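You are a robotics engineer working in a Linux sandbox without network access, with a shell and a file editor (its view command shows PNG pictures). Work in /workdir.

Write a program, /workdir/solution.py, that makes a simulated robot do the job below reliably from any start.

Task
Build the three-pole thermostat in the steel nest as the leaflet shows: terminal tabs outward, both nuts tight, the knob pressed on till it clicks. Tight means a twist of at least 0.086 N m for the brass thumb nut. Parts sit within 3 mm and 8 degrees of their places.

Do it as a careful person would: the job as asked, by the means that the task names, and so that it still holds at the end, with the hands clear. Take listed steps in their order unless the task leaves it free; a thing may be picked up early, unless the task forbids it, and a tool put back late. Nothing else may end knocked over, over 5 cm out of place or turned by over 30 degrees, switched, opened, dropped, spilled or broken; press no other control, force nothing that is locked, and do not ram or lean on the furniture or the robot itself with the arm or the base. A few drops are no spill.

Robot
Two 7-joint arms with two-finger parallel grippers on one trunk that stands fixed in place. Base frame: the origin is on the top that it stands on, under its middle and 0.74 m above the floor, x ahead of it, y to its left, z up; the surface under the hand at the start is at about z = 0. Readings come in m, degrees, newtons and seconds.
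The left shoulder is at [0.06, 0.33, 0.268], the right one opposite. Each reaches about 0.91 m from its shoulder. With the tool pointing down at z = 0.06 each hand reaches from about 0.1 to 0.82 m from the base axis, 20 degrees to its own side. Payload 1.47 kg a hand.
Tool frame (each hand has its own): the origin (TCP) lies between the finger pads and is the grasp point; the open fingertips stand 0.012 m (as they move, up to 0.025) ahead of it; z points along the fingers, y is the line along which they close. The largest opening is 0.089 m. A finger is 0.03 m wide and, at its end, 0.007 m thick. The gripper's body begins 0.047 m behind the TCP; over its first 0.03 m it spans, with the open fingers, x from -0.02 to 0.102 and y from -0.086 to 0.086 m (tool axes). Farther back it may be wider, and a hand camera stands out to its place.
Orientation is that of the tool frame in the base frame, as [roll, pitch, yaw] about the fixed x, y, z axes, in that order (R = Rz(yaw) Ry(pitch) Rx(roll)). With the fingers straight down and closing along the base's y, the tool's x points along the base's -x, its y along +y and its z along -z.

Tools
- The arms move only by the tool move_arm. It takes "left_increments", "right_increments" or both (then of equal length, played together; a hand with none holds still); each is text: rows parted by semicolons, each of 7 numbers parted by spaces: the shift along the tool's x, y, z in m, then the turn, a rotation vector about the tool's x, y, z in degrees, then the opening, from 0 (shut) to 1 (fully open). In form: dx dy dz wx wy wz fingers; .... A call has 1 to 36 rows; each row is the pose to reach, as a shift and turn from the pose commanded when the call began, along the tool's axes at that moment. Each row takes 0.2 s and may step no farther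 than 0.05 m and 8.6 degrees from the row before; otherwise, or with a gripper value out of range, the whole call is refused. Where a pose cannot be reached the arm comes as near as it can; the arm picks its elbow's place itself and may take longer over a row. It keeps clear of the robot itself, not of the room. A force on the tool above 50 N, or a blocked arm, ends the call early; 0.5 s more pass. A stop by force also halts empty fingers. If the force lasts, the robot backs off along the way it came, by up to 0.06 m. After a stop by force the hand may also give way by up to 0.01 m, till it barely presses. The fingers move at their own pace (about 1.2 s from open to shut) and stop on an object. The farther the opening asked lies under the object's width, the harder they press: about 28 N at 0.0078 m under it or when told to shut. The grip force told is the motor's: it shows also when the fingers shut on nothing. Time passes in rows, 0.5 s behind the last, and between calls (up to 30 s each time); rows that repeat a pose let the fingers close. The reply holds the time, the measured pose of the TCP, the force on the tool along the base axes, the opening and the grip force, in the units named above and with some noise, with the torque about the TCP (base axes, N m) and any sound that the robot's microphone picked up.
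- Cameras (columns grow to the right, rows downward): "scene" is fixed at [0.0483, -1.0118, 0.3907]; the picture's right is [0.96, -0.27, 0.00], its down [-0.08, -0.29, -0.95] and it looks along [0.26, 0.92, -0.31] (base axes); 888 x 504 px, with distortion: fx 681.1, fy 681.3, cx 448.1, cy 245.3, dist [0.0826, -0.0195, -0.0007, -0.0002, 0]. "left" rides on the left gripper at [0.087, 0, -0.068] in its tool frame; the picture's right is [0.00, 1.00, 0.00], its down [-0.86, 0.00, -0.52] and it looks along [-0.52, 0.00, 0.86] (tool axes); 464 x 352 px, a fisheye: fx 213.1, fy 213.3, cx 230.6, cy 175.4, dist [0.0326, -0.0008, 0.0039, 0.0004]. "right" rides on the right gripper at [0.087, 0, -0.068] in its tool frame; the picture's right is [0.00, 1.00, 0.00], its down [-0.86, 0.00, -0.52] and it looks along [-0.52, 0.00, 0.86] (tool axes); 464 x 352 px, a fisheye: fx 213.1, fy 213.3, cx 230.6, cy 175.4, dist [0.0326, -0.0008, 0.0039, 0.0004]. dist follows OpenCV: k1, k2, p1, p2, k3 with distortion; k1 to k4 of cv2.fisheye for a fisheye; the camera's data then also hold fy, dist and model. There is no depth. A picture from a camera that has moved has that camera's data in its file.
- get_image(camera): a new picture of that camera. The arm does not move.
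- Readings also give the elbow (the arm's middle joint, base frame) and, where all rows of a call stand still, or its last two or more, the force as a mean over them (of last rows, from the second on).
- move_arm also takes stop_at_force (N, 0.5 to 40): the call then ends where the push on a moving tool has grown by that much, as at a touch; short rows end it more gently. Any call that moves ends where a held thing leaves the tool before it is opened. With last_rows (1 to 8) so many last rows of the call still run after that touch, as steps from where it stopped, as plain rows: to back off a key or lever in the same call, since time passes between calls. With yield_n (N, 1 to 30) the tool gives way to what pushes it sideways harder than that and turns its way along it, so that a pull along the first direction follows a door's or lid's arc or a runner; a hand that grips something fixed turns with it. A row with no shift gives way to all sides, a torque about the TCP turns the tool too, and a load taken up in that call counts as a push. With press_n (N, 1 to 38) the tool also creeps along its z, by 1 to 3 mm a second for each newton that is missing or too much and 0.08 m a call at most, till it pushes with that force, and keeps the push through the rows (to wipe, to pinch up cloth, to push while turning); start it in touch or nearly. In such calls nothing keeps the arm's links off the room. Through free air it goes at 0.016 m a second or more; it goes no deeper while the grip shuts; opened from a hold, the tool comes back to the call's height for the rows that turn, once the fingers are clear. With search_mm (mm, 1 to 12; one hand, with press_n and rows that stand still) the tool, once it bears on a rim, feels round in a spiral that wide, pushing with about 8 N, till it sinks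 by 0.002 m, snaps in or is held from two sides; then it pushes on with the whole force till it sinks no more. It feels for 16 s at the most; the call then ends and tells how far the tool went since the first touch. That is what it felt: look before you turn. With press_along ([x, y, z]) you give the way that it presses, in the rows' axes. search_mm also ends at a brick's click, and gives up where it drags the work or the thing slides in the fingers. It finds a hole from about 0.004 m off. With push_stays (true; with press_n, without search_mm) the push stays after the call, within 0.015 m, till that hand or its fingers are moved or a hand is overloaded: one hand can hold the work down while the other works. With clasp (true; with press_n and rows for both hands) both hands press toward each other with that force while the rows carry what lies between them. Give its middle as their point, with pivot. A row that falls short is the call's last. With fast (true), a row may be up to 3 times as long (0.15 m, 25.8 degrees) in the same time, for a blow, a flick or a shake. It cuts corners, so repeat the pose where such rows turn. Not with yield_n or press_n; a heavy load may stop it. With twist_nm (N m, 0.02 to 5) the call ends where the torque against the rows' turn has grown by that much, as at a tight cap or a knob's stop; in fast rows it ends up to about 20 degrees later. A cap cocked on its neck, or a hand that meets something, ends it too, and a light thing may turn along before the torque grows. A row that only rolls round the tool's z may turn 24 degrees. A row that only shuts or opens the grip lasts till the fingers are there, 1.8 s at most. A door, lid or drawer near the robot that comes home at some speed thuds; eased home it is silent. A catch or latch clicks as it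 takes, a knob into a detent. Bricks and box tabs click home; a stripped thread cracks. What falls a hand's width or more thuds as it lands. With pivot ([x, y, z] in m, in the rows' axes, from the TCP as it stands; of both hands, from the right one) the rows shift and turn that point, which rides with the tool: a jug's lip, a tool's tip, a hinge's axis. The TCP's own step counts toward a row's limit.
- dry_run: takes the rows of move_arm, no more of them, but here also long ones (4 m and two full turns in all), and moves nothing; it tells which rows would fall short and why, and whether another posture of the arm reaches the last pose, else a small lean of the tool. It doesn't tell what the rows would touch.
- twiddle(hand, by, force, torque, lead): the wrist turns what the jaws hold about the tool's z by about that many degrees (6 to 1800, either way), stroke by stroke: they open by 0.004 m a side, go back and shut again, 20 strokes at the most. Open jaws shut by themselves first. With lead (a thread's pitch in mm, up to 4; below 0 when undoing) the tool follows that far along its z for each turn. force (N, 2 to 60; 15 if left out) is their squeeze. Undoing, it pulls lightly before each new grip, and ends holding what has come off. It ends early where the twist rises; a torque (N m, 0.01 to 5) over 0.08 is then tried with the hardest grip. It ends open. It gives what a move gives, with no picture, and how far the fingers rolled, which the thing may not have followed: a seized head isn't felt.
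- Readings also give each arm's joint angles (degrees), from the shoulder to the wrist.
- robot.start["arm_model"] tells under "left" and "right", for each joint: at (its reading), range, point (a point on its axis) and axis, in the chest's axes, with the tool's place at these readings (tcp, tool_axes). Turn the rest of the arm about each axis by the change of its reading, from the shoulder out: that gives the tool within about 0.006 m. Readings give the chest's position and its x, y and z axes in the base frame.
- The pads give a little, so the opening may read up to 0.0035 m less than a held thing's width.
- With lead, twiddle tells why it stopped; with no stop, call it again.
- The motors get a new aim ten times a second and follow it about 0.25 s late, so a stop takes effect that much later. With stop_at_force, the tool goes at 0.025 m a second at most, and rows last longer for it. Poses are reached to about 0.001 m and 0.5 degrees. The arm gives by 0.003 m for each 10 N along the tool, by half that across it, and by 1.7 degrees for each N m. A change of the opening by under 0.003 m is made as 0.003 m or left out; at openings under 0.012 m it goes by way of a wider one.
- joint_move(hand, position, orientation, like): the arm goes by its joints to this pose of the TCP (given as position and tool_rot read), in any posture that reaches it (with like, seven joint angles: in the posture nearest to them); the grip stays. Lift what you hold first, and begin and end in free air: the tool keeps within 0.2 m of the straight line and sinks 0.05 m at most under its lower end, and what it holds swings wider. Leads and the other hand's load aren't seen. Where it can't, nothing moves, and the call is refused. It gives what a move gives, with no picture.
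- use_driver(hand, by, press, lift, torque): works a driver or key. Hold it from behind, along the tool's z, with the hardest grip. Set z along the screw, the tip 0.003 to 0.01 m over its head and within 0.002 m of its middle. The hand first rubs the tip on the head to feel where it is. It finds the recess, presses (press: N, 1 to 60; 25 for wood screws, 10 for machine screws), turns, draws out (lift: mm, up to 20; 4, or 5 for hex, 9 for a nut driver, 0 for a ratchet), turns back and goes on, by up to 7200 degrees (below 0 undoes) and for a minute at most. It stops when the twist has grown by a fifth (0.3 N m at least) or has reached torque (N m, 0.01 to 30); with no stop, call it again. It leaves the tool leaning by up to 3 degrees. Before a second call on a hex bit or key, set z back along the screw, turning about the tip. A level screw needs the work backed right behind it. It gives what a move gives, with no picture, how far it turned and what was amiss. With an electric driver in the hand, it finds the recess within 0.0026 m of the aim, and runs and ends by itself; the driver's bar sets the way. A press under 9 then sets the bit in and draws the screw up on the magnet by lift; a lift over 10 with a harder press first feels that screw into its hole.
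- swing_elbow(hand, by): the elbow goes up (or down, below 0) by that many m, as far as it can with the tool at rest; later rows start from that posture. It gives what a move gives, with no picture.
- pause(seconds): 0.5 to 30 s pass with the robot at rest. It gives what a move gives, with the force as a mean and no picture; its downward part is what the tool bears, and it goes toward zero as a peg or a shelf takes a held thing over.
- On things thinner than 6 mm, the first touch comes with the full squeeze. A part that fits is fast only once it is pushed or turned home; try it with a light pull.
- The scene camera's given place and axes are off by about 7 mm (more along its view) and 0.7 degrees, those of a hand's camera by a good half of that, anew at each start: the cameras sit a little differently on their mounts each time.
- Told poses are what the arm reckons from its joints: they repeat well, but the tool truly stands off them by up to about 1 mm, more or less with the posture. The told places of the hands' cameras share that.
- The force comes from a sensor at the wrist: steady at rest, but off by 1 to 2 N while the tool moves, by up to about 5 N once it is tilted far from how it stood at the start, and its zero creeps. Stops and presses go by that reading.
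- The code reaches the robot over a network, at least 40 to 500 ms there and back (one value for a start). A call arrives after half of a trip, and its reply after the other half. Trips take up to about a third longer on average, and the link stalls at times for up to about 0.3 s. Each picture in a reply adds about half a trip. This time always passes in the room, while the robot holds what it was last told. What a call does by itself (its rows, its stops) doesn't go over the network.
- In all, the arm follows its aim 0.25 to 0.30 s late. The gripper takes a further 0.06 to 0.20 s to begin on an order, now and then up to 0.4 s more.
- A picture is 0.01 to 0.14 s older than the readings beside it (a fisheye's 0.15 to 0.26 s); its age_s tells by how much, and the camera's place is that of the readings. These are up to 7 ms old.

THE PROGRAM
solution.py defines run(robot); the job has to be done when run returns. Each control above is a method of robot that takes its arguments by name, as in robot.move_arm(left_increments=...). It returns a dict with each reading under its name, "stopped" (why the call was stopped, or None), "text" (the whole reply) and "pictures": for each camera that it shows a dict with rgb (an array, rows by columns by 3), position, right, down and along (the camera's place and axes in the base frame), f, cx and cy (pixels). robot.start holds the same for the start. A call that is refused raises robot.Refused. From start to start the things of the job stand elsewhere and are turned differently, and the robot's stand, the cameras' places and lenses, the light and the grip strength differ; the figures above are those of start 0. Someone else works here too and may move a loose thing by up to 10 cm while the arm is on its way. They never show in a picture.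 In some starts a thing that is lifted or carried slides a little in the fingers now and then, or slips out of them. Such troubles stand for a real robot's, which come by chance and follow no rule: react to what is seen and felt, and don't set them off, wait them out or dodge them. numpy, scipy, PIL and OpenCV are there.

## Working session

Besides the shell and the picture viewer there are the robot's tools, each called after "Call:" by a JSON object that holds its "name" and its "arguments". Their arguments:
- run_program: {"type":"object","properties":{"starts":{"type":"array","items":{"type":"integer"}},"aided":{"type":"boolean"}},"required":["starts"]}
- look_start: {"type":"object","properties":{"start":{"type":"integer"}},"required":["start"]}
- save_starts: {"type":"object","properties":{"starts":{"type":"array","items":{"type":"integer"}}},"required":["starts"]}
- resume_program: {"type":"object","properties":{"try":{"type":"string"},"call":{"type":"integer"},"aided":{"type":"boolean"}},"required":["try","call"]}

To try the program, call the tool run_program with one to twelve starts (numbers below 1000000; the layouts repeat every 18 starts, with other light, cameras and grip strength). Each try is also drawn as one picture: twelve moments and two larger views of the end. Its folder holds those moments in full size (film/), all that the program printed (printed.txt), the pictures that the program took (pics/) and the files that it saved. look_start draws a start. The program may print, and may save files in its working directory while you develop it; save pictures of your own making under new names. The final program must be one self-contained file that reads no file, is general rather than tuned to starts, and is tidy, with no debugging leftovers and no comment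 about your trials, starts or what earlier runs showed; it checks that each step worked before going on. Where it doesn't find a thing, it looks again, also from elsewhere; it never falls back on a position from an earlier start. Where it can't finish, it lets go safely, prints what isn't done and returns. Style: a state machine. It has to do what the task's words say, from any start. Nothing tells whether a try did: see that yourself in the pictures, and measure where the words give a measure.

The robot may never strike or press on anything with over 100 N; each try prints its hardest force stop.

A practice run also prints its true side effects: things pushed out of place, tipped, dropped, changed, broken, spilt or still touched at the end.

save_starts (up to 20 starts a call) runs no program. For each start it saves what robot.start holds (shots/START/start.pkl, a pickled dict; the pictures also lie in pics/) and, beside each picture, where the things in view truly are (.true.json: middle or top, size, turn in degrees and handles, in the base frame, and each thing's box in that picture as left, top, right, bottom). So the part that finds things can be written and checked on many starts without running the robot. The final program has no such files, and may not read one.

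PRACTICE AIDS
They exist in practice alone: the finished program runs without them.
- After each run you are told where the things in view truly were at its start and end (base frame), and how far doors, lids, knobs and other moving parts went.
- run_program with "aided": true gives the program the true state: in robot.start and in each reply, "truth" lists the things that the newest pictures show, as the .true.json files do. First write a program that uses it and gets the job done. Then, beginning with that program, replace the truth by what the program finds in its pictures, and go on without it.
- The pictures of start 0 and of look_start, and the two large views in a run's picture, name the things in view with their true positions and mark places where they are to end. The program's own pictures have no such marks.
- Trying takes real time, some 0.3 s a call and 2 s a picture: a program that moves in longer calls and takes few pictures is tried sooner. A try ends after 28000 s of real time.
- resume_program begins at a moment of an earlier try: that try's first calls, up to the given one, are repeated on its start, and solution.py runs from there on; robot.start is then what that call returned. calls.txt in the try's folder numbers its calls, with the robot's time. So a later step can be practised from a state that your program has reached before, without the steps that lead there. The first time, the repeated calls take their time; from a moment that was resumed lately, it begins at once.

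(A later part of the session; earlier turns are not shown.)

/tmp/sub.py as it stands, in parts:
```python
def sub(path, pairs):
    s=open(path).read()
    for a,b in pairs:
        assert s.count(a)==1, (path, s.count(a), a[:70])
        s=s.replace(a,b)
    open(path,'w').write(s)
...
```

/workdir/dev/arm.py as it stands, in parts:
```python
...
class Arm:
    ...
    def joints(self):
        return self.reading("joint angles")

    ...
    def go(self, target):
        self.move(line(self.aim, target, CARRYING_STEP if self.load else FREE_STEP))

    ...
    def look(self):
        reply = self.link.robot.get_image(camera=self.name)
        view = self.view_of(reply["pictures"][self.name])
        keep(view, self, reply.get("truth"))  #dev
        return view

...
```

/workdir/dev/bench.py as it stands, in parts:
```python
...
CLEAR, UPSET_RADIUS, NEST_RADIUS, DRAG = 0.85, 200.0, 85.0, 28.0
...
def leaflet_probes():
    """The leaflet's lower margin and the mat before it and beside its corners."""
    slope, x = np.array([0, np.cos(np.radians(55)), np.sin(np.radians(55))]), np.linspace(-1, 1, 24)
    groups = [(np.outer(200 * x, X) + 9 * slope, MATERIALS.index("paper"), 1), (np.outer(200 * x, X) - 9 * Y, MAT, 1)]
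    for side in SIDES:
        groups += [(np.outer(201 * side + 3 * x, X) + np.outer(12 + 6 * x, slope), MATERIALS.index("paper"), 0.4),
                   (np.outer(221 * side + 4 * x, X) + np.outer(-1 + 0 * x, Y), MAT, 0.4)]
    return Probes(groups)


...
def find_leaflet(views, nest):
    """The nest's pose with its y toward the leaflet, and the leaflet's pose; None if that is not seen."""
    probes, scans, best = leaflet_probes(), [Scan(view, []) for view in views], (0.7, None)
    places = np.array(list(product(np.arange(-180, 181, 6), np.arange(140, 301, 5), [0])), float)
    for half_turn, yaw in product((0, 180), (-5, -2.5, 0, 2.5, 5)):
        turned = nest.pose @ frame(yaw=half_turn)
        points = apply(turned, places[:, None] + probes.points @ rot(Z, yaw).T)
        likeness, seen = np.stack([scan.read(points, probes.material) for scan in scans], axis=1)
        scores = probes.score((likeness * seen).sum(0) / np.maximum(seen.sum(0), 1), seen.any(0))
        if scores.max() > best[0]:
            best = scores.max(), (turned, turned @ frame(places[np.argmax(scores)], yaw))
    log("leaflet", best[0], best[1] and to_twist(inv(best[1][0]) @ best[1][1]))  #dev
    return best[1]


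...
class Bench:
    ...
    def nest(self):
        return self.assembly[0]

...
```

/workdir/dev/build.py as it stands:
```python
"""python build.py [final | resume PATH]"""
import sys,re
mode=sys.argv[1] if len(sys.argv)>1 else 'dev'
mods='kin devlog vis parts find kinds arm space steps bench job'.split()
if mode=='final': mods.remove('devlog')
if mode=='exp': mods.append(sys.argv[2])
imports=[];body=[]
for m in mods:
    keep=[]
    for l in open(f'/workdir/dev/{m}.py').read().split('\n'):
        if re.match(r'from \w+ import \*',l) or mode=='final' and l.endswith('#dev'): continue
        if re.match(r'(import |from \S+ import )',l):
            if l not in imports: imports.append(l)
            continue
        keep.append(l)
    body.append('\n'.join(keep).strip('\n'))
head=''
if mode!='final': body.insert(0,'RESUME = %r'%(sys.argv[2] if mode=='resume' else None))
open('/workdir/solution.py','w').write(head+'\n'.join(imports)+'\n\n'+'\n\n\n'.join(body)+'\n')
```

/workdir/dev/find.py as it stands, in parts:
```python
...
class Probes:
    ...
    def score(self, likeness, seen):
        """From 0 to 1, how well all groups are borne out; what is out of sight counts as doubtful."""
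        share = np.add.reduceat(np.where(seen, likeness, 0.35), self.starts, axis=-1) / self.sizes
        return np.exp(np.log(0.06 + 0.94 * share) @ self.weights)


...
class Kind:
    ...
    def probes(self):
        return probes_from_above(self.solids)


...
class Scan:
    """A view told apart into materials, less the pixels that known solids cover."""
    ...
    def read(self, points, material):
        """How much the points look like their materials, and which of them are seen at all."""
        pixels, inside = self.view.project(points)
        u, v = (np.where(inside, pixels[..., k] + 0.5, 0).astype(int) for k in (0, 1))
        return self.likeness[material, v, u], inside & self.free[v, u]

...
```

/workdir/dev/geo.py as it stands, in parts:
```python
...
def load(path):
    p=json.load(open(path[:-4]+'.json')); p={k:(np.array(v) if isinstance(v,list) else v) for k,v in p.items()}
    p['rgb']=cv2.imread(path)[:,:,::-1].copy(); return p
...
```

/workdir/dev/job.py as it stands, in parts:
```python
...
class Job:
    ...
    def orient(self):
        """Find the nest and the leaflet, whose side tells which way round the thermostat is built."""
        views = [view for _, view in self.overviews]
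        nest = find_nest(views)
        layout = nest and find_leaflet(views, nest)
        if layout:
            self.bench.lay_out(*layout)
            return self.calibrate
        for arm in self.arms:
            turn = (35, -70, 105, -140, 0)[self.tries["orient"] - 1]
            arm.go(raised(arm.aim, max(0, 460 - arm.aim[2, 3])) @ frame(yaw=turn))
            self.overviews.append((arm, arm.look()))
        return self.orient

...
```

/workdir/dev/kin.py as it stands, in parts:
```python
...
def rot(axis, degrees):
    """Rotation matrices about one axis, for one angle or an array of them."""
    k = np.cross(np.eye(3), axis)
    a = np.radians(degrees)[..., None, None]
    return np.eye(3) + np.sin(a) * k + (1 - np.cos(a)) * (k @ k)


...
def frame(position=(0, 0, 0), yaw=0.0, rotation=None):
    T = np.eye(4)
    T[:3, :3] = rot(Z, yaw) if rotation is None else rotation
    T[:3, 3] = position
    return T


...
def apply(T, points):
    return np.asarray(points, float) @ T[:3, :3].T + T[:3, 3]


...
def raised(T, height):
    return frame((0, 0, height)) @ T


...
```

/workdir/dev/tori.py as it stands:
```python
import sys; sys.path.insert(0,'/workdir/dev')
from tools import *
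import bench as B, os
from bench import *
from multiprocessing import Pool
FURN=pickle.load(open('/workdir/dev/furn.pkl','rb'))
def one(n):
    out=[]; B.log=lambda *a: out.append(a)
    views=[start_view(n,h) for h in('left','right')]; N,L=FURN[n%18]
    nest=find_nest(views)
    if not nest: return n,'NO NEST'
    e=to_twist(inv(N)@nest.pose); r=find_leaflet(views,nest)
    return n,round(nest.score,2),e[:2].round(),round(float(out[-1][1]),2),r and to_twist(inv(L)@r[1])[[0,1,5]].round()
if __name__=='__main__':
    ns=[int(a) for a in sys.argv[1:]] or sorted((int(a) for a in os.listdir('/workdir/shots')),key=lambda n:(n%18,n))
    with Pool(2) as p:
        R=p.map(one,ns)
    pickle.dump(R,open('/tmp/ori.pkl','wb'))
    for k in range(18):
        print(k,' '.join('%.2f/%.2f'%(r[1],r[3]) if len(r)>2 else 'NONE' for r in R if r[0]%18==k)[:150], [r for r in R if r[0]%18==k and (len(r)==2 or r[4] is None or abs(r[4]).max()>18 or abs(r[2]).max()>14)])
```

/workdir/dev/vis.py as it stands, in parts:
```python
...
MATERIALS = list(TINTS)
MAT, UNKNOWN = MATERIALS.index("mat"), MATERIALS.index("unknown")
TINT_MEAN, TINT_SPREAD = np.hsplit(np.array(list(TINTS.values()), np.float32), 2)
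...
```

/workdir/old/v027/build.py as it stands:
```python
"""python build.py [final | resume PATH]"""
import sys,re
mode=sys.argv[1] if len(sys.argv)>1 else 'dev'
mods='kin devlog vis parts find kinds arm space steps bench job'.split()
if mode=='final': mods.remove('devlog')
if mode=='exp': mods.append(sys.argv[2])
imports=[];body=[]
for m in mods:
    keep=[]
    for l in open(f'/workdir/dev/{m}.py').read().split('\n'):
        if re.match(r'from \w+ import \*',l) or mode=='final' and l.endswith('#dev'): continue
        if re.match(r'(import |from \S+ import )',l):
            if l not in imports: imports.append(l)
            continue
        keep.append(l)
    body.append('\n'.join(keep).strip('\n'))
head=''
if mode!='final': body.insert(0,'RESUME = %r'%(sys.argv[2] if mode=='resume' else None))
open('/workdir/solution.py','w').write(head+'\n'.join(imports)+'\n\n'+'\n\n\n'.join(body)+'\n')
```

```bash
cd /workdir/dev; cat /tmp/sub.py; PYTHONPATH=/tmp python - <<'E'
from sub import *
sub('bench.py',[('''    probes, scans, best = leaflet_probes(), [Scan(view, []) for view in views], (0.7, None)
    places = np.array(list(product(np.arange(-180, 181, 6), np.arange(140, 301, 5), [0])), float)
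    for half_turn, yaw in product((0, 180), (-5, -2.5, 0, 2.5, 5)):
        turned = nest.pose @ frame(yaw=half_turn)
        points = apply(turned, places[:, None] + probes.points @ rot(Z, yaw).T)
        likeness, seen = np.stack([scan.read(points, probes.material) for scan in scans], axis=1)
        scores = probes.score((likeness * seen).sum(0) / np.maximum(seen.sum(0), 1), seen.any(0))
        if scores.max() > best[0]:
            best = scores.max(), (turned, turned @ frame(places[np.argmax(scores)], yaw))
''','''    probes, scans, best = leaflet_probes(), [Scan(view, []) for view in views], (0, None)
    places = np.array(list(product(np.arange(-180, 181, 6), np.arange(140, 301, 5), [0])), float)
    for scan in scans:
        scan.likeness[PAPER] = scan.likeness[[PAPER, MATERIALS.index("steel"), MATERIALS.index("silver")]].max(0)
    for half_turn, yaw in product((0, 180), (-5, -2.5, 0, 2.5, 5)):
        turned = nest.pose @ frame(yaw=half_turn)
        points = apply(turned, places[:, None] + probes.points @ rot(Z, yaw).T)
        scores = np.array([probes.score(*scan.read(points, probes.material)) for scan in scans])
        totals = scores.sum(0) * (scores.max(0) > CLEAR)
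        if totals.max() > best[0]:
            best = totals.max(), (turned, turned @ frame(places[np.argmax(totals)], yaw))
'''),
('''groups = [(np.outer(200 * x, X) + 9 * slope, MATERIALS.index("paper"), 1)''','''groups = [(np.outer(200 * x, X) + 9 * slope, PAPER, 1)'''),
('''np.outer(12 + 6 * x, slope), MATERIALS.index("paper"), 0.4)''','''np.outer(12 + 6 * x, slope), PAPER, 0.4)''')])
sub('vis.py',[('MAT, UNKNOWN = MATERIALS.index("mat"), MATERIALS.index("unknown")','MAT, PAPER, UNKNOWN = map(MATERIALS.index, ("mat", "paper", "unknown"))')])
sub('job.py',[('''        for arm in self.arms:
            turn = (35, -70, 105, -140, 0)[self.tries["orient"] - 1]
            arm.go(raised(arm.aim, max(0, 460 - arm.aim[2, 3])) @ frame(yaw=turn))
            self.overviews.append((arm, arm.look()))
''','''        for arm in self.arms:
            arm.go(raised(arm.aim, 12) @ frame(yaw=-25 * np.sign(arm.joints[6])))
            self.overviews.append((arm, arm.look()))
''')])
E
OMP_NUM_THREADS=1 python tori.py | cut -c1-260
```

```text
def sub(path, pairs):
    s=open(path).read()
    for a,b in pairs:
        assert s.count(a)==1, (path, s.count(a), a[:70])
        s=s.replace(a,b)
    open(path,'w').write(s)
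def between(path, start, end, new):
    s=open(path).read(); a=s.index(start); b=s.index(end,a) if end else len(s)
    open(path,'w').write(s[:a]+new+s[b:])
0 0.93/1.99 0.92/1.99 0.94/1.99 0.89/1.94 0.85/2.00 []
1 0.91/1.92 0.92/1.89 0.81/1.94 0.89/1.83 0.92/1.90 []
2 0.89/1.99 0.91/2.00 0.88/1.93 0.94/1.98 0.85/2.00 [(2018, 0.88, array([ 2., -3.]), 1.93, array([19., -2.,  3.]))]
3 0.98/1.71 0.95/1.97 0.92/1.97 0.93/1.80 0.94/1.75 0.91/2.00 0.92/1.87 0.95/1.78 0.89/1.52 []
4 0.90/1.98 0.94/2.00 0.91/1.98 0.88/1.97 0.92/2.00 []
5 0.86/1.69 0.91/1.72 0.95/1.78 0.95/1.79 0.93/1.82 0.94/1.79 0.91/1.73 0.93/2.00 0.92/1.84 0.93/1.99 [(2003, 0.95, array([-3., 15.]), 1.78, array([ 7., 11.,  3.]))]
6 0.89/1.99 0.90/1.95 0.91/2.00 0.96/1.99 0.91/2.00 0.89/2.00 []
7 0.94/2.00 0.94/2.00 0.95/2.00 0.97/2.00 0.94/2.00 []
8 0.95/1.99 0.96/2.00 0.95/1.99 0.94/2.00 0.91/2.00 []
9 0.91/1.99 0.91/1.38 0.92/1.89 0.87/1.82 0.90/2.00 0.91/1.67 []
10 0.96/2.00 0.94/2.00 0.91/2.00 0.88/2.00 0.88/2.00 []
11 0.93/2.00 0.91/1.94 0.93/1.97 0.91/2.00 0.92/1.99 []
12 0.92/1.99 0.92/1.97 0.96/2.00 0.91/1.98 0.93/1.99 []
13 0.96/1.98 0.88/1.95 0.95/2.00 0.92/2.00 0.94/2.00 []
14 0.78/2.00 0.93/2.00 0.90/1.98 0.93/1.96 0.96/2.00 []
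15 0.90/1.98 0.88/2.00 0.90/1.97 0.90/2.00 0.89/1.89 0.90/1.93 0.87/1.96 0.90/1.99 0.78/2.00 0.85/1.99 0.88/1.98 0.89/1.99 0.89/1.91 0.89/1.99 0.82/2.00  []
16 0.95/1.99 0.95/1.98 0.94/2.00 0.96/1.92 0.96/1.99 []
17 0.90/1.99 0.96/1.99 0.93/2.00 0.94/1.99 0.91/1.98 []
```

```bash
cd /workdir; ls; ls runs | tail -30; cat dev/ls.sh; cat dev/devlog.py; grep -rhi "leant" runs/031_start149/log.txt runs/029_start129/log.txt | cut -c1-300 | head
```

```text
dev
old
pics
runs
shots
solution.py
start0
028_start107
028_start108
028_start109
028_start110
028_start111
029_start112
029_start113
029_start114
029_start115
029_start116
029_start117
029_start124
029_start125
029_start126
029_start127
029_start128
029_start129
030_start0
031_start114
031_start117
031_start119
031_start120
031_start121
031_start122
031_start123
031_start129
031_start144
031_start149
031_start152
031_start154
#!/bin/bash
# ls.sh RUN_startN FROM TO : stray log
awk -v a=${2:-0} -v b=${3:-9999} '$1>=a && $1<=b' /workdir/runs/$1/log.txt | grep "studied\|TROUBLE\|tilted\|DROP\|plan.*\*\|plan.*None\|give_up\|leant\| rolled \| lies \[\|suspects \[\[\|NOT SEATED\|width.*off${X:+\|$X}" | grep -v "width 1[04].[0-9]0 \|width 9.[89]\|width 13.9\|~ twiddle" | sed 's/array//; s/  */ /g; s/^ \([0-9]*\) [0-9.]* /\1 /; s/stopped in row.*left the tool.*/LEFT TOOL/' | cut -c1-${W:-165}
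from kin import *
import pickle, time, builtins
import cv2
np.set_printoptions(precision=2,suppress=True,linewidth=220,legacy='1.25')
DEV=dict(count=0,calls=0,time=0.0,file=None,t0=time.time(),state='',job=None,save=True)
def log(*a):
    if DEV['file'] is None: return
    print('%4d %6.1f'%(DEV['calls'],DEV['time']),*['%.2f'%x if isinstance(x,float) else x for x in a],file=DEV['file'],flush=True)
def guard():
    if DEV['file'] is not None and (time.time()-DEV['t0']>DEV.get('most',2700) or time.process_time()-DEV.get('cpu',0)>120): raise RuntimeError('practice time guard')
def log_call(link,control,args):
    guard()
    r=link.latest; DEV['calls']+=1; DEV['time']=r['time']
    DEV['cpu']=time.process_time()
    h=args.get('hand') or ('left' if 'left_increments' in args else 'right')
    extra=[l[:150] if DEV['calls']>60 else l for l in r['text'].split('\n') if l and not l.startswith(('left_','right_','chest','time','truth','left joints','right joints','stops so far','hardest press'))]
    opt={k:v for k,v in args.items() if not k.endswith('increments') and k not in('hand','position','orientation','like')}
    if control=='move_arm' and DEV.get('q') is not None and DEV['q'][0]==h and abs(np.array(r[h+'_joint angles'])-DEV['q'][1]).max()>25: log('      q',np.round(r[h+'_joint angles']))
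    DEV['q']=h,np.array(r[h+'_joint angles'])
    if extra or opt: log('      ~',control,opt,'z %.1f'%(r[h+'_position'][2]*1000),'F',r[h+'_wrist_force'],'w %.1f'%(r[h+'_gripper_width']*1000),extra)
def pack(things): return [(t.kind.name,t.pose,t.score,t.pixel,t.fallen) for t in things]
def keep(view,arm,truth):
    DEV['count']+=1; DEV['calls']+=1
    if DEV['file'] is None or not DEV['save']: return
    b=DEV['job'].bench
    d=dict(view.__dict__); d['rgb']=cv2.imencode('.png',view.rgb.astype(np.uint8))[1]; d['hand']=[tuple(s) for s in view.hand]
    d.update(truth=truth,arm=arm.name,width=arm.width,load=pack([arm.load] if arm.load else []),assembly=pack(b.assembly),loose=pack(b.loose),
             furniture=[tuple(s) for s in b.furniture],other=[tuple(s) for s in b.other(arm).solids(b.other(arm).joints)])
    name='%03d_%s'%(DEV['count'],DEV['state']); pickle.dump(d,open(name+'.pkl','wb')); log('      picture',name,'wall %.0f cpu %.0f'%(time.time()-DEV['t0'],time.process_time()))
    odd=[(t['name'].split()[-1][:4],np.round(np.array(t['centre'])*1000).astype(int).tolist(),t['tilt']) for t in truth or [] if t.get('tilt',0)>4 and t['name'].split()[-1] not in('leaflet',)]
    if odd and odd!=DEV.get('odd'): log('true tilted',odd)
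    DEV['odd']=odd or DEV.get('odd')
    for t in truth or []:
        k=t['name'].split()[-1]; old=DEV.setdefault('first',{})
        if arm.load and k==arm.load.kind.name:
            P=view.tool@arm.load.pose; c=apply(P,(arm.load.kind.cloud.max(0)+arm.load.kind.cloud.min(0))/2); d=np.array(t['centre'])*1000-c
            if np.linalg.norm(d)<15: log('true load off',d@view.tool[:3,:3],'yaw',wrap(t['yaw']-yaw_of(P),arm.load.kind.period or 1e-6),'h',1000*(t['foot_top_z'][1]-t['foot_top_z'][0]))
def show(things): return ' '.join('%s(%.0f,%.0f,%.0f|%.2f)'%(t.kind.name[:4]+'*'*int(t.fallen),*t.place[:2],yaw_of(t.pose),t.score) for t in things)
   9   27.0       ~ move_arm {} z 459.6 F [-0.4, -0.8, -0.6] w 88.8 ['the left upper arm leant on something, up to 353 N', 'stopped in row 16 (left hand): the arm was blocked (upper arm on something outside); the commanded pose is now the measured one']
  13   40.8       ~ move_arm {} z 469.8 F [0.1, -0.2, -0.3] w 88.8 ['the left upper arm leant on something, up to 28 N']
  77  183.0       ~ move_arm {} z 134.2 F [0.2, -0.1, -0.5] w 10.1 ['the right forearm leant on something, up to 19 N', 'stopped in row 3 (right hand): the arm was blocked (forearm on something outside); the commanded pose is now the measured one']
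  78  184.3       ~ move_arm {} z 134.0 F [0.3, -0.3, -0.4] w 10.1 ['the right forearm leant on something, up to 5 N']
  79  185.6       ~ move_arm {} z 134.0 F [0.5, -0.3, -0.4] w 10.1 ['the right forearm leant on something, up to 5 N']
  80  186.8       ~ move_arm {} z 137.7 F [0.3, -0.3, -0.4] w 10.1 ['the right forearm leant on something, up to 47 N', 'stopped in row 3 (right hand): the arm was blocked (forearm on something outside); the commanded pose is now the measured one']
  81  188.1       ~ move_arm {} z 137.6 F [0.3, 0.0, -0.3] w 10.1 ['the right forearm leant on something, up to 7 N']
  82  189.4       ~ move_arm {} z 137.7 F [0.2, 0.2, -0.3] w 10.1 ['the right forearm leant on something, up to 7 N']
  83  191.4       ~ move_arm {} z 169.8 F [0.3, 0.1, -0.4] w 10.1 ['the right forearm leant on something, up to 7 N']
 144  313.2       ~ move_arm {} z 160.1 F [0.9, -1.0, -0.2] w 10.1 ['the right forearm leant on something, up to 54 N', 'stopped in row 19 (right hand): the arm was blocked (forearm on something outside); the commanded pose is now the measured one']
```

```bash
cd /workdir/dev; cat xrec.py; cat steps.py kinds.py | cut -c1-190; cat /tmp/stat.py
```

```text
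from job import *
DROPS = {}
MOST_TRIES["search"] = 10
class Dropper(Job):
    def carry(self):
        arm, bench, rng = self.arm, self.bench, self.rng
        if DROPS.get(self.step.name) and arm.load.kind is self.step.kind and self.plan.turn is not None:
            mode = DROPS.pop(self.step.name)
            if mode == "seat":
                super().carry()
                arm.go(frame(rot(Z, rng.uniform(0, 360)) @ X * rng.uniform(0, 35) + Z * rng.uniform(12, 25)) @ arm.aim)
                way = unit((arm.aim[:3, 3] - self.source[:3, 3]) * (1, 1, 0)) / 3
            else:
                arm.go(raised(arm.aim, rng.uniform(95, 135) - arm.aim[2, 3]))
                way = (bench.nest.place - arm.aim[:3, 3]) * (1, 1, 0); far = np.linalg.norm(way); way = rot(Z, rng.uniform(-30, 30)) @ way / far
                if mode == "mid":
                    arm.go(frame(way * rng.uniform(0.3, 1) * np.clip(far - 110, 1, 200)) @ arm.aim)
                else:
                    way = Z / 2
            arm.opening = arm.width + rng.choice([4, 12])
            log("DROPPING", self.step.name, mode, arm.aim[:3, 3])
            arm.move(line(arm.aim, frame(way * 30) @ arm.aim @ frame(yaw=rng.uniform(-10, 10)), 16))
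            arm.grip(0)
            raise Trouble("let go on purpose")
        return super().carry()
    def go_on(self):
        log("DONE", self.step.name, dict(self.tries))
        return super().go_on()
    def give_up(self):
        log("give_up", self.step.name, dict(self.tries))
        if self.arm.load or self.step.kind in (BODY, BRACKET, YOKE):
            return super().give_up()
        self.todo.pop(0); self.bench.shunned.clear(); self.bench.suspects.clear(); self.tries.clear(); self.hints = []
        return self.choose
def run(robot):
    DEV["file"] = open("log.txt", "w"); DEV["most"] = 4200
    job = Dropper(robot); DEV["job"] = job
    job.rng = rng = np.random.default_rng(int(robot.start["right_joint angles"][0] * 10) % 1000 + 7)
    for name in ("terminal 1", "terminal 5", "bridge 2", str(rng.choice(["yoke", "capsule", "bracket"])), "nut 1", "nut 2", "knob"):
        DROPS[name] = str(rng.choice(["source", "mid", "seat"]))
    log("DROPS", DROPS)
    job.run(job.orient)
from space import *

Grip = namedtuple("Grip", "yaws width tip x shift", defaults=(0.0, 0.0))
Grip.__doc__ = "The fingers close along y, turned by a yaw, 'tip' above the foot; the pads stand aside by the shift."
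ACROSS, ALONG, ALL_ROUND = (0, 180), (90, 270), tuple(range(0, 360, 15))

Step = namedtuple("Step", "name kind base seat entry grip release short", defaults=(0.0,))
Step.__doc__ = """One part to fit. Its seat is given in the frame of the base, the part that takes it. The last
'entry' millimetres of its way down are guided, and the fingers may have to let go 'short' of the seat."""

SPARE_GRIPS = {
    BODY: [Grip(ALONG, 82, 4), *(Grip(ALL_ROUND, 8.5, 32, PILLAR_X * side) for side in SIDES)],
    TERMINAL: [Grip(ACROSS, 10, 10), Grip(ALONG, 10, 6)],
    BRIDGE: [Grip(ACROSS, 14, 23), Grip(ALONG, 12, 16)],
    YOKE: [Grip(ACROSS, 24, 2, shift=10 * side) for side in SIDES],
    CAPSULE: [Grip(ALL_ROUND, 32.4, 8.5)],
    BRACKET: [Grip(ALL_ROUND, 6, 16)],
    NUT: [Grip(ALL_ROUND, 16, 2.5, shift=8 * side) for side in SIDES],
    KNOB: [Grip(ALL_ROUND, 28, 13)],
}


def leaflet_steps():
    steps = [Step("switch body", BODY, NEST, frame((0, 0, NEST_TOP)), 7, Grip(ACROSS, 54, 6), 10)]
    for x, y in product((-1, 1, 0), SIDES):
        grip = Grip(ACROSS, 10, 10, shift=7 * x * y) if x else Grip(ACROSS, 10, 12.5)
        seat = frame((PITCH * x, PITCH * y, POCKET_FLOOR), 90 + 90 * y)
        steps.append(Step(f"terminal {len(steps)}", TERMINAL, BODY, seat, 7, grip, 3.5, 0 if x else 4.5))
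    for number, x in enumerate((0, 1, -1), 1):
        seat = frame((PITCH * x, 0, POCKET_FLOOR))
        steps.append(Step(f"bridge {number}", BRIDGE, BODY, seat, 7, Grip(ACROSS, 14, 23, shift=5 * x), 3.5))
    steps += [Step("yoke", YOKE, BODY, frame((0, 0, 39)), 33, Grip(ACROSS, 24, 2), 8),
              Step("capsule", CAPSULE, YOKE, frame((0, 0, 5)), 4, Grip(ACROSS, 32.4, 8.5), 6),
              Step("bracket", BRACKET, BODY, frame((0, 0, 56)), 10, Grip(ACROSS, 40, 2), 8)]
    for number, x in enumerate(SIDES, 1):
        steps.append(Step(f"nut {number}", NUT, BRACKET, frame((PILLAR_X * x, 0, 8)), 8, Grip(ALL_ROUND, 16, 2.5), 8, 4.9))
    return steps + [Step("knob", KNOB, BRACKET, frame((0, 0, 19.7)), 12, Grip(ALL_ROUND, 28, 6), 10, 1.8)]


def tool_for(grip, yaw, lean=0.0):
    """The tool's pose in the part's frame. A leaning finger takes the part with its lower corner."""
    height = grip.tip + 5.5 * abs(np.sin(np.radians(lean)))
    tip = pointing_down(grip.x * X + grip.shift * rot(Z, yaw % 180) @ X + height * Z, yaw, lean)
    return tip @ frame((11 * np.sign(lean), 0, -fingertip(grip.width)))


def jaw_faces(solid):
    """The pairs of faces by which a solid can be pinched: a frame with y across them, and the half sizes in it."""
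    if solid.shape == "box":
        return [(np.roll(solid.pose[:3, :3], k, axis=1), np.roll(solid.half, k)) for k in range(3)]
    R, (radius, _, half_height) = solid.pose[:3, :3], solid.half
    level = np.degrees(np.arctan2(R[2, 1], R[2, 0]))
    sides = [(R @ rot(Z, level + turn), np.array([2.5, radius, half_height])) for turn in (0, 45, 90, 135)]
    return sides + [(R @ rot(X, 90.0), np.array([0.7 * radius, half_height, 0.7 * radius]))]


def releases(thing, tool):
    """How the part may be put down out of this grip, as (cost, tool's rotation): upright, less tilted or as it is."""
    leans, yaw, options = range(-45, 76, 5), yaw_of(tool @ frame(rotation=rot(X, 180.0))), []
    tools = [pointing_down((0, 0, 0), yaw, lean) for lean in leans]
    poses = [turned @ inv(tool) @ thing.pose for turned in tools]
    ends = ndimage.maximum_filter1d(thing.kind.settled(poses), 3)
    for lean, turned, pose, end in list(zip(leans, tools, poses, ends))[1:-1]:
        change, fall = apart(tool, turned)[1], abs(tilt_of(pose) - end)
        if end < max(6, tilt_of(thing.pose) - 30) and fall < 40:
            options.append((1.5 * fall + (80 + end / 2) * (end > 6) + max(0, lean - 55), turned))
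        elif change < 2.6 or lean == 0:
            options.append((250 + change, turned))
    return options


def pinches(thing, obstacles, floor, slack):
    """Grips on a fallen part: their cost, the tool's pose, the width and the part's rotation when it is put down."""
    shifts = np.array(list(product(range(-20, 21), [0], range(-10, 17))), float)
    for (R, half), side, lean in product(jaw_faces(thing.solids[0]), SIDES, range(-40, 71, 10)):
        across, width = side * R[:, 1], 2 * half[1]
        if abs(across[2]) > 0.65 or not 5 < width < FULL_OPENING - slack:
            continue
        across = unit(across * (1, 1, abs(across[2]) > 0.12))
        down = unit(across[2] * across - Z)
        tip = frame(thing.solids[0].pose[:3, 3], rotation=np.stack([np.cross(across, down), across, down], 1) @ rot(Y, lean))
        tool, hand = tip @ frame((0, 0, -fingertip(width))), hand_volume(width + slack)
        face = (square_grid(0, 4, 2 / 9)[..., [0, 2, 1]] * half).reshape(-1, 3) @ R.T @ tip[:3, :3] - shifts[:, None]
        area = 4 * half[0] * half[2]
        bite = area * np.clip(np.minimum(14 - abs(face[..., 0]), -1 - face[..., 2]) / 2, 0, 1).mean(1)
        bite *= (1 - np.linalg.norm(shifts - 5 * Z, axis=1) / 200) / min(20, 0.7 * area)
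        bite[lowest(placed(hand, tool)) + shifts @ tool[2, :3] < floor + 0.5] = 0
        own = surface(thing.solids[1:], 2.0)
        own = own[abs(apply(inv(tool), own)[:, 1]) > width / 2 + 0.5]
        for solids, points in ((hand_volume(width), np.concatenate([own + k * down for k in (0, 4, 8)])), (hand, obstacles)):
            points = apply(inv(tool), points[gaps(placed(solids[:6], tool), points, 28) < 28])
            usable = np.flatnonzero(bite >= 1)
            room = gaps(solids[:6], (points - shifts[usable, None]).reshape(-1, 3), 1).reshape(len(usable), len(points))
            bite[usable[room.min(1, initial=1) < 0.8]] = 0
        for cost, turned in releases(thing, tool):
            below = apply(turned @ inv(tool), thing.cloud)[:, 2].min() + 0.5 - lowest(placed(hand, turned))
            bites = np.where(shifts @ turned[2, :3] > below, bite, 0)
            if bites.max() >= 1:
                cost += abs(lean) / 4 + 60 * abs(across[2]) + 60 / min(bites.max(), 3)
                yield cost, tool @ frame(shifts[np.argmax(bites)]), width, (turned @ inv(tool) @ thing.pose)[:3, :3]


STEPS = leaflet_steps()


def step_for(kind):
    return next(step for step in STEPS if step.kind is kind)
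from find import *

NEST = Kind("nest", nest_model(), 180)
TRAYS = Kind("blue tray", tray_model("blue", 168, 134), 180), Kind("yellow tray", tray_model("yellow", 168, 114), 180)
BODY = Kind("body", body_model(), 180)
TERMINAL = Kind("terminal", terminal_model(), 360, 6, "blue", ((35, 0), (90, 90), (90, 180), (90, 270), (138, 0)))
BRIDGE = Kind("bridge", bridge_model(), 180, 3, "yellow", ((49, 0), (90, 90), (147, 0)))
YOKE = Kind("yoke", yoke_model(), 180)
CAPSULE = Kind("capsule", capsule_model(), 360)
BRACKET = Kind("bracket", bracket_model(), 180)
NUT = Kind("nut", nut_model(), 0, 2, rests=((90, 0),))
KNOB = Kind("knob", knob_model(), 0, rests=((107, 0),))
OTHER_FACE = frame(NUT.height * Z, rotation=rot(X, 180.0))
PARTS = (BODY, TERMINAL, BRIDGE, YOKE, CAPSULE, BRACKET, NUT, KNOB)
import re,glob,collections,sys,numpy as np
rows=collections.defaultdict(list); lifts=[]; F=[]
for f in sorted(glob.glob('/workdir/runs/%s_start*/log.txt'%sys.argv[1])):
    cur=None; notes=[]; cnt=collections.Counter()
    for l in open(f):
        m=re.search(r'== (\w+) (.*)',l)
        if m:
            state,step=m.group(1),m.group(2).strip(); cnt[state]+=1
            if state=='insert': cur=[]; rows[re.sub(r' \d','',step) if not step.startswith('terminal') else ('term_mid' if step[-1] in '56' else 'term')].append(cur)
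        m=re.search(r'touch \[.*?\] lift (\S+): (\S+) (\S+) (\S+) off .* F \[(.*)\]',l)
        if m: cur.append(float(m.group(3))); lifts.append(float(m.group(1))); F.append([float(x) for x in m.group(5).split()])
        if 'TROUBLE' in l: notes.append('%s %s@%s: %s'%(step,state,l.split()[0],l.split('TROUBLE')[1].strip()[:60]))
        if 'NOT SEATED' in l: notes.append(step+' NOT SEATED')
        m=re.search(r'rolled (\d+)',l)
        if m and '~' not in l and not 2050<int(m.group(1))<2450: notes.append('rolled '+m.group(1))
        m=re.search(r'true load off \[(.*?)\]',l)
        if m and state=='align' and abs(float(m.group(1).split()[2]))>1.6: notes.append('slide %s %s'%(step[:4],m.group(1).split()[2]))
    print(f.split('/')[3][4:],{k:cnt[k] for k in('search','approach','align','set_down','inspect') if cnt[k]},notes)
for k,v in rows.items():
    n=collections.Counter(len(r) for r in v); last=[r[-1] for r in v if r]
    print('%-12s'%k,dict(sorted(n.items())),'last',np.percentile(last,[0,50,100]).round(1),'first',np.percentile([r[0] for r in v if r],[0,50,100]).round(1), [r for r in v if len(r)>4][:4])
print('lift',np.percentile([x for x in lifts if x>1.2],[0,5,50,95,100]).round(1),'Fz',np.percentile(np.array(F)[:,2],[0,5,50,95,100]).round(1))
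```

```bash
cd /workdir/dev; PYTHONPATH=/tmp python - <<'E'
from sub import *
sub('xrec.py',[('class Dropper(Job):\n','''_find_leaflet = find_leaflet
def find_leaflet(views, nest):
    return _find_leaflet(views, nest) if len(views) > 8 else None
class Dropper(Job):
''')])
E
OMP_NUM_THREADS=1 python fake.py 5 3 2>&1 | tail -4 | cut -c1-200; python build.py exp xrec; python -c "import ast;ast.parse(open('/workdir/solution.py').read())"
```

```text
The thermostat is built.
5 t610 cpu53 sw13 swL32*shift(135,-133) swL24 teL39 teL28 teL38 teL29 teL37 teL26 brL27 brL45 brL43 yoL16 caL26 brR41*shift(455,-137) brR14 nuR7 nuR25*shift(455,-97) nuR9 knR1
The thermostat is built.
3 t592 cpu98 sw17 swR56*shift(433,-189) swR8 teR47 teR30 teR42 teR27 teR44 teR25 brR17 brR29 brR29 yoR18 caR21 brR19 nuR9 nuR93*shift(274,51) nuR17 knL44*shift(233,-68) knL3
```

Call:
{"name": "run_program", "arguments": {"starts": [149,111,102,107], "aided": true}}

```text
start 149: the program ran to its end; ended at 45 s after 25 calls; force stops 0; side effects: none; picture: runs/037_start149/film.png
truly, at the start (base frame, m): ceramic switch body middle [0.157, -0.187, 0.036], turned 30.0 degrees; brass terminal middle [0.267, -0.093, 0.013], turned 1.0 degrees; brass terminal middle [0.311, -0.089, 0.013], turned 6.0 degrees; brass terminal middle [0.356, -0.085, 0.013], turned 11.0 degrees; brass terminal middle [0.263, -0.047, 0.013], turned 1.0 degrees; brass terminal middle [0.307, -0.043, 0.013], turned 6.0 degrees; brass terminal middle [0.351, -0.039, 0.013], turned 11.0 degrees; contact bridge middle [0.249, 0.144, 0.02], turned 30.0 degrees; contact bridge middle [0.288, 0.165, 0.02], turned 26.0 degrees; contact bridge middle [0.327, 0.185, 0.02], turned 22.0 degrees; pusher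 yoke middle [0.455, 0.124, 0.005], turned 65.0 degrees; sensor capsule middle [0.54, -0.114, 0.008], turned -56.0 degrees; spindle bracket middle [0.79, 0.02, 0.016], turned 52.0 degrees; brass thumb nut middle [0.79, -0.087, 0.005], turned -128.0 degrees; brass thumb nut middle [0.599, 0.034, 0.005], turned -89.0 degrees; dial knob middle [0.697, -0.135, 0.01], turned -13.0 degrees
truly, at the end (base frame, m): ceramic switch body middle [0.157, -0.187, 0.036], turned 30.0 degrees; brass terminal middle [0.267, -0.093, 0.013], turned 1.0 degrees; brass terminal middle [0.311, -0.089, 0.013], turned 6.0 degrees; brass terminal middle [0.356, -0.085, 0.013], turned 11.0 degrees; brass terminal middle [0.263, -0.047, 0.013], turned 1.0 degrees; brass terminal middle [0.307, -0.043, 0.013], turned 6.0 degrees; brass terminal middle [0.351, -0.039, 0.013], turned 11.0 degrees; contact bridge middle [0.249, 0.144, 0.02], turned 30.0 degrees; contact bridge middle [0.288, 0.165, 0.02], turned 26.0 degrees; contact bridge middle [0.327, 0.185, 0.02], turned 22.0 degrees; pusher yoke middle [0.455, 0.124, 0.005], turned 65.0 degrees; sensor capsule middle [0.54, -0.114, 0.008], turned -56.0 degrees; spindle bracket middle [0.79, 0.02, 0.016], turned 52.0 degrees; brass thumb nut middle [0.79, -0.087, 0.005], turned -128.0 degrees; brass thumb nut middle [0.599, 0.034, 0.005], turned -89.0 degrees; dial knob middle [0.697, -0.135, 0.01], turned -13.0 degrees
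orient: stopped in row 2 (left hand): the arm was blocked (upper arm on something outside); the commanded pose is now the measured one
orient: stopped in row 2 (left hand): the arm was blocked (upper arm on something outside); the commanded pose is now the measured one
orient: stopped in row 2 (left hand): the arm was blocked (upper arm on something outside); the commanded pose is now the measured one
recover: stopped in row 3 (left hand): the arm was blocked (upper arm on something outside); the commanded pose is now the measured one
Not done: switch body, terminal 1, terminal 2, terminal 3, terminal 4, terminal 5, terminal 6, bridge 1, bridge 2, bridge 3, yoke, capsule, bracket, nut 1, nut 2, knob

start 111: the program ran to its end; ended at 1926 s after 967 calls; force stops 0; side effects: none; picture: runs/037_start111/film.png
truly, at the start (base frame, m): ceramic switch body middle [0.839, -0.09, 0.036], turned 129.0 degrees; brass terminal middle [0.643, 0.054, 0.013], turned 166.0 degrees; brass terminal middle [0.6, 0.061, 0.013], turned 171.0 degrees; brass terminal middle [0.556, 0.069, 0.013], turned 176.0 degrees; brass terminal middle [0.635, 0.008, 0.013], turned 166.0 degrees; brass terminal middle [0.592, 0.016, 0.013], turned 171.0 degrees; brass terminal middle [0.548, 0.024, 0.013], turned 176.0 degrees; contact bridge middle [0.598, -0.128, 0.02], turned -147.0 degrees; contact bridge middle [0.56, -0.15, 0.02], turned -151.0 degrees; contact bridge middle [0.522, -0.172, 0.02], turned -155.0 degrees; pusher yoke middle [0.323, 0.164, 0.005], turned -68.0 degrees; sensor capsule middle [0.262, -0.113, 0.008], turned 92.0 degrees; spindle bracket middle [0.245, 0.0, 0.016], turned 6.0 degrees; brass thumb nut middle [0.135, 0.068, 0.005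], turned 117.0 degrees; brass thumb nut middle [0.078, -0.217, 0.005], turned -53.0 degrees; dial knob middle [0.158, 0.237, 0.01], turned -149.0 degrees
truly, at the end (base frame, m): ceramic switch body middle [0.4, -0.03, 0.048], turned 180.0 degrees; brass terminal middle [0.401, -0.053, 0.029], turned 0.0 degrees; brass terminal middle [0.382, -0.006, 0.029], turned 180.0 degrees; brass terminal middle [0.382, -0.053, 0.029], turned 0.0 degrees; brass terminal middle [0.419, -0.053, 0.029], turned 0.0 degrees; brass terminal middle [0.401, -0.006, 0.029], turned 180.0 degrees; brass terminal middle [0.419, -0.012, 0.036], turned -180.0 degrees; contact bridge middle [0.238, 0.095, 0.016], turned -180.0 degrees; contact bridge middle [0.222, 0.095, 0.016], turned -179.0 degrees; contact bridge middle [0.381, -0.03, 0.036], turned -180.0 degrees; pusher yoke middle [0.323, 0.164, 0.005], turned -68.0 degrees; sensor capsule middle [0.262, -0.113, 0.008], turned 92.0 degrees; spindle bracket middle [0.245, 0.0, 0.016], turned 6.0 degrees; brass thumb nut middle [0.135, 0.068, 0.005], turned 117.0 degrees; brass thumb nut middle [0.078, -0.217, 0.005], turned -53.0 degrees; dial knob middle [0.158, 0.237, 0.01], turned -149.0 degrees
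carry: let go on purpose
carry: let go on purpose
carry: let go on purpose
Not done: bridge 3, yoke, capsule, bracket, nut 1, nut 2, knob

start 102: the program ran to its end; ended at 2949 s after 1048 calls; force stops 0; side effects: none; picture: runs/037_start102/film.png
truly, at the start (base frame, m): ceramic switch body middle [0.472, 0.012, 0.036], turned 59.0 degrees; brass terminal middle [0.141, 0.13, 0.013], turned -93.0 degrees; brass terminal middle [0.142, 0.086, 0.013], turned -88.0 degrees; brass terminal middle [0.143, 0.041, 0.013], turned -83.0 degrees; brass terminal middle [0.187, 0.131, 0.013], turned -93.0 degrees; brass terminal middle [0.188, 0.087, 0.013], turned -88.0 degrees; brass terminal middle [0.189, 0.042, 0.013], turned -83.0 degrees; contact bridge middle [0.313, 0.258, 0.02], turned -67.0 degrees; contact bridge middle [0.328, 0.217, 0.02], turned -71.0 degrees; contact bridge middle [0.343, 0.176, 0.02], turned -75.0 degrees; pusher yoke middle [0.419, -0.237, 0.005], turned -173.0 degrees; sensor capsule middle [0.452, -0.126, 0.008], turned -87.0 degrees; spindle bracket middle [0.25, -0.301, 0.016], turned 156.0 degrees; brass thumb nut middle [0.299, -0.134, 0.005], turned 139.0 degrees; brass thumb nut middle [0.062, -0.155, 0.005], turned -123.0 degrees; dial knob middle [0.23, -0.216, 0.01], turned -100.0 degrees
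truly, at the end (base frame, m): ceramic switch body middle [0.33, -0.05, 0.048], turned 90.0 degrees; brass terminal middle [0.306, -0.05, 0.029], turned -89.0 degrees; brass terminal middle [0.354, -0.049, 0.029], turned 90.0 degrees; brass terminal middle [0.354, -0.068, 0.029], turned 90.0 degrees; brass terminal middle [0.306, -0.068, 0.029], turned -90.0 degrees; contact bridge middle [0.33, -0.068, 0.035], turned -90.0 degrees; contact bridge middle [0.33, -0.05, 0.036], turned -90.0 degrees; pusher yoke middle [0.33, -0.049, 0.055], turned -90.0 degrees; sensor capsule middle [0.331, -0.048, 0.064], turned -90.0 degrees; spindle bracket middle [0.329, -0.049, 0.084], turned -90.0 degrees; brass thumb nut middle [0.33, -0.085, 0.081], turned -139.0 degrees; brass thumb nut middle [0.33, -0.015, 0.081], turned 162.0 degrees; dial knob middle [0.329, -0.049, 0.097], turned 21.0 degrees; bridge tray middle [0.328, 0.217, 0.007], turned -70.0 degrees
carry: let go on purpose
carry: let go on purpose
inspect: the right hand does not get there
carry: let go on purpose
carry: let go on purpose
carry: let go on purpose
carry: let go on purpose
carry: let go on purpose
The thermostat is built.

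start 107: the program ran to its end; ended at 1603 s after 814 calls; force stops 0; side effects: none; picture: runs/037_start107/film.png
truly, at the start (base frame, m): ceramic switch body middle [0.388, 0.384, 0.036], turned 136.0 degrees; brass terminal middle [0.204, 0.105, 0.013], turned -108.0 degrees; brass terminal middle [0.193, 0.062, 0.013], turned -103.0 degrees; brass terminal middle [0.182, 0.019, 0.013], turned -98.0 degrees; brass terminal middle [0.249, 0.094, 0.013], turned -108.0 degrees; brass terminal middle [0.238, 0.051, 0.013], turned -103.0 degrees; brass terminal middle [0.227, 0.008, 0.013], turned -98.0 degrees; contact bridge middle [0.413, 0.186, 0.02], turned -62.0 degrees; contact bridge middle [0.432, 0.146, 0.02], turned -66.0 degrees; contact bridge middle [0.45, 0.106, 0.02], turned -70.0 degrees; pusher yoke middle [0.45, -0.448, 0.005], turned 131.0 degrees; sensor capsule middle [0.391, -0.294, 0.008], turned -91.0 degrees; spindle bracket middle [0.27, -0.292, 0.016], turned 26.0 degrees; brass thumb nut middle [0.271, -0.187, 0.005], turned -109.0 degrees; brass thumb nut middle [0.373, -0.164, 0.005], turned 69.0 degrees; dial knob middle [0.537, -0.066, 0.01], turned 7.0 degrees
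truly, at the end (base frame, m): ceramic switch body middle [0.38, -0.05, 0.048], turned 90.0 degrees; brass terminal middle [0.356, -0.05, 0.029], turned -90.0 degrees; brass terminal middle [0.404, -0.069, 0.029], turned 90.0 degrees; brass terminal middle [0.404, -0.05, 0.029], turned 91.0 degrees; brass terminal middle [0.356, -0.031, 0.029], turned -90.0 degrees; brass terminal middle [0.403, -0.031, 0.029], turned 90.0 degrees; brass terminal middle [0.355, -0.069, 0.029], turned -90.0 degrees; contact bridge middle [0.38, -0.069, 0.035], turned -90.0 degrees; contact bridge middle [0.38, -0.05, 0.036], turned -91.0 degrees; contact bridge middle [0.38, -0.031, 0.035], turned -90.0 degrees; pusher yoke middle [0.38, -0.05, 0.055], turned -90.0 degrees; sensor capsule middle [0.382, -0.05, 0.064], turned -90.0 degrees; spindle bracket middle [0.247, -0.244, 0.011], turned 29.0 degrees; brass thumb nut middle [0.271, -0.187, 0.005], turned -109.0 degrees; brass thumb nut middle [0.373, -0.164, 0.005], turned 69.0 degrees; dial knob middle [0.537, -0.066, 0.01], turned 7.0 degrees
carry: let go on purpose
carry: let go on purpose
carry: let go on purpose
carry: stopped in row 8 (right hand): the held thing left the tool; the commanded pose is now the measured one
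carry: let go on purpose
inspect: no free way for the right hand
Not done: bracket, nut 1, nut 2, knob
```

```bash
cd /workdir; cut -c1-260 runs/037_start149/log.txt | grep -v "^.*picture" | head -40; python - <<'E'
import pickle,numpy as np
for n in (5,3,0,149,2075,2003,2001):
    s=pickle.load(open(f'/workdir/shots/{n}/start.pkl','rb'))
    for h in('left','right'): print(n,h,s[h+'_position'],s[h+'_tool_rot'],s[h+'_joint angles'],s[h+'_elbow'])
E
```

```text
   0    0.0 DROPS {'terminal 1': 'source', 'terminal 5': 'mid', 'bridge 2': 'source', 'yoke': 'seat', 'nut 1': 'source', 'nut 2': 'seat', 'knob': 'source'}
   0    0.0 == orient switch body
   4    5.3 == orient switch body
   8   12.1 == orient switch body
   9   16.4       ~ move_arm {} z 355.2 F [-0.5, -0.2, -0.3] w 88.8 ['the left upper arm leant on something, up to 30 N', 'stopped in row 2 (left hand): the arm was blocked (upper arm on something outside); the commanded pose is now the measured one']
   9   16.4 TROUBLE stopped in row 2 (left hand): the arm was blocked (upper arm on something outside); the commanded pose is now the measured one
   9   16.4 == recover switch body
  11   19.4       ~ move_arm {} z 364.6 F [0.0, -0.2, -0.4] w 88.8 ['the left upper arm leant on something, up to 46 N']
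  12   20.9       ~ move_arm {} z 364.6 F [-0.1, -0.2, -0.5] w 88.8 ['the left upper arm leant on something, up to 37 N']
  12   20.9 == orient switch body
  13   24.7       ~ move_arm {} z 363.6 F [-0.1, -0.3, -0.3] w 88.8 ['the left upper arm leant on something, up to 52 N', 'stopped in row 2 (left hand): the arm was blocked (upper arm on something outside); the commanded pose is now the measured one']
  13   24.7 TROUBLE stopped in row 2 (left hand): the arm was blocked (upper arm on something outside); the commanded pose is now the measured one
  13   24.7 == recover switch body
  14   26.2       ~ move_arm {} z 363.7 F [-0.1, -0.3, -0.3] w 88.8 ['the left upper arm leant on something, up to 14 N']
  15   27.7       ~ move_arm {} z 373.4 F [-0.1, -0.1, -0.4] w 88.8 ['the left upper arm leant on something, up to 43 N']
  16   29.1       ~ move_arm {} z 373.4 F [0.0, 0.0, -0.4] w 88.8 ['the left upper arm leant on something, up to 31 N']
  16   29.1 == orient switch body
  17   32.8       ~ move_arm {} z 372.9 F [-0.1, -0.3, -0.3] w 88.8 ['the left upper arm leant on something, up to 50 N', 'stopped in row 2 (left hand): the arm was blocked (upper arm on something outside); the commanded pose is now the measured one']
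  17   32.8 TROUBLE stopped in row 2 (left hand): the arm was blocked (upper arm on something outside); the commanded pose is now the measured one
  17   32.8 == recover switch body
  18   34.3       ~ move_arm {} z 373.0 F [-0.1, -0.3, -0.2] w 88.8 ['the left upper arm leant on something, up to 13 N']
  19   35.8       ~ move_arm {} z 381.7 F [0.2, -0.1, -0.4] w 88.8 ['the left upper arm leant on something, up to 36 N']
  20   37.3       ~ move_arm {} z 381.7 F [0.2, -0.1, -0.5] w 88.8 ['the left upper arm leant on something, up to 33 N']
  20   37.3 == give_up switch body
  20   37.3 give_up switch body {'orient': 6, 'recover': 3}
  20   37.3 == recover switch body
  21   38.8       ~ move_arm {} z 381.7 F [0.1, -0.1, -0.5] w 88.8 ['the left upper arm leant on something, up to 33 N']
  22   40.0       ~ move_arm {} z 387.7 F [0.0, -0.1, -0.2] w 88.8 ['the left upper arm leant on something, up to 33 N', 'stopped in row 3 (left hand): the arm was blocked (upper arm on something outside); the commanded pose is now the measured one']
  22   40.0 TROUBLE stopped in row 3 (left hand): the arm was blocked (upper arm on something outside); the commanded pose is now the measured one
  22   40.0 == recover switch body
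  23   41.5       ~ move_arm {} z 387.8 F [-0.1, -0.1, -0.1] w 88.8 ['the left upper arm leant on something, up to 11 N']
  24   43.0       ~ move_arm {} z 397.5 F [-0.3, 0.0, 0.0] w 88.8 ['the left upper arm leant on something, up to 30 N']
  25   44.5       ~ move_arm {} z 397.6 F [-0.2, 0.0, 0.0] w 88.8 ['the left upper arm leant on something, up to 23 N']
  25   44.5 == withdraw switch body
  25   44.5 == report switch body
5 left [0.4217, 0.1906, 0.2658] [180.0, 0.0, 180.0] [38.3, -17.8, -15.3, 128.1, -5.0, 69.1, -154.6] [0.0361, 0.367, 0.5622]
5 right [0.4055, -0.2225, 0.2689] [180.0, 0.0, -179.9] [77.5, -36.6, -48.1, 130.7, -27.1, 77.2, -137.9] [0.0669, -0.482, 0.524]
3 left [0.413, 0.2089, 0.3086] [180.0, 0.0, 180.0] [37.9, -21.6, -15.8, 124.2, -5.9, 76.7, -155.6] [0.021, 0.379, 0.5589]
3 right [0.4125, -0.2097, 0.3204] [180.0, 0.0, 180.0] [62.6, -26.4, -35.0, 121.9, -15.0, 80.5, -146.9] [0.044, -0.425, 0.5499]
0 left [0.4629, -0.0026, 0.2687] [180.0, 0.0, -180.0] [27.7, 9.1, 12.9, 99.4, -2.1, 71.8, -138.9] [0.1399, 0.2749, 0.5488]
0 right [0.4141, -0.4261, 0.3122] [179.9, -0.1, 180.0] [-60.8, -28.3, 36.3, 124.0, 16.5, 80.1, 149.1] [0.0378, -0.2262, 0.546]
149 left [0.369, 0.131, 0.3314] [180.0, 0.1, 180.0] [61.1, -23.8, -22.7, 121.2, -9.1, 81.1, -138.4] [0.0419, 0.405, 0.5559]
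149 right [0.3605, -0.1528, 0.3366] [180.0, 0.0, 180.0] [59.7, -27.8, -22.4, 123.2, -10.3, 82.9, -139.1] [0.0299, -0.4211, 0.55]
2075 left [0.4527, 0.2074, 0.265] [-179.9, -0.1, -179.7] [78.6, -22.5, -53.6, 123.2, -18.8, 71.6, -146.4] [0.085, 0.4201, 0.551]
2075 right [0.4177, -0.1976, 0.2534] [179.9, 0.0, 180.0] [80.4, -30.7, -50.9, 129.8, -24.5, 72.3, -138.3] [0.0799, -0.456, 0.537]
2003 left [0.4242, 0.1842, 0.2979] [-180.0, -0.1, -179.9] [39.0, -17.3, -15.0, 122.5, -4.6, 74.4, -154.0] [0.038, 0.3649, 0.5629]
2003 right [0.4043, -0.2246, 0.2589] [180.0, 0.0, -179.9] [77.2, -37.1, -48.7, 132.3, -27.8, 75.9, -137.8] [0.0661, -0.4841, 0.523]
2001 left [0.3668, 0.1375, 0.3279] [-180.0, -0.1, 180.0] [61.3, -25.1, -23.3, 122.6, -9.7, 80.9, -138.4] [0.0399, 0.4111, 0.5541]
2001 right [0.4147, -0.2052, 0.2587] [-180.0, 0.0, -180.0] [74.2, -29.4, -46.3, 130.2, -21.8, 72.3, -141.3] [0.0661, -0.4478, 0.541]
```

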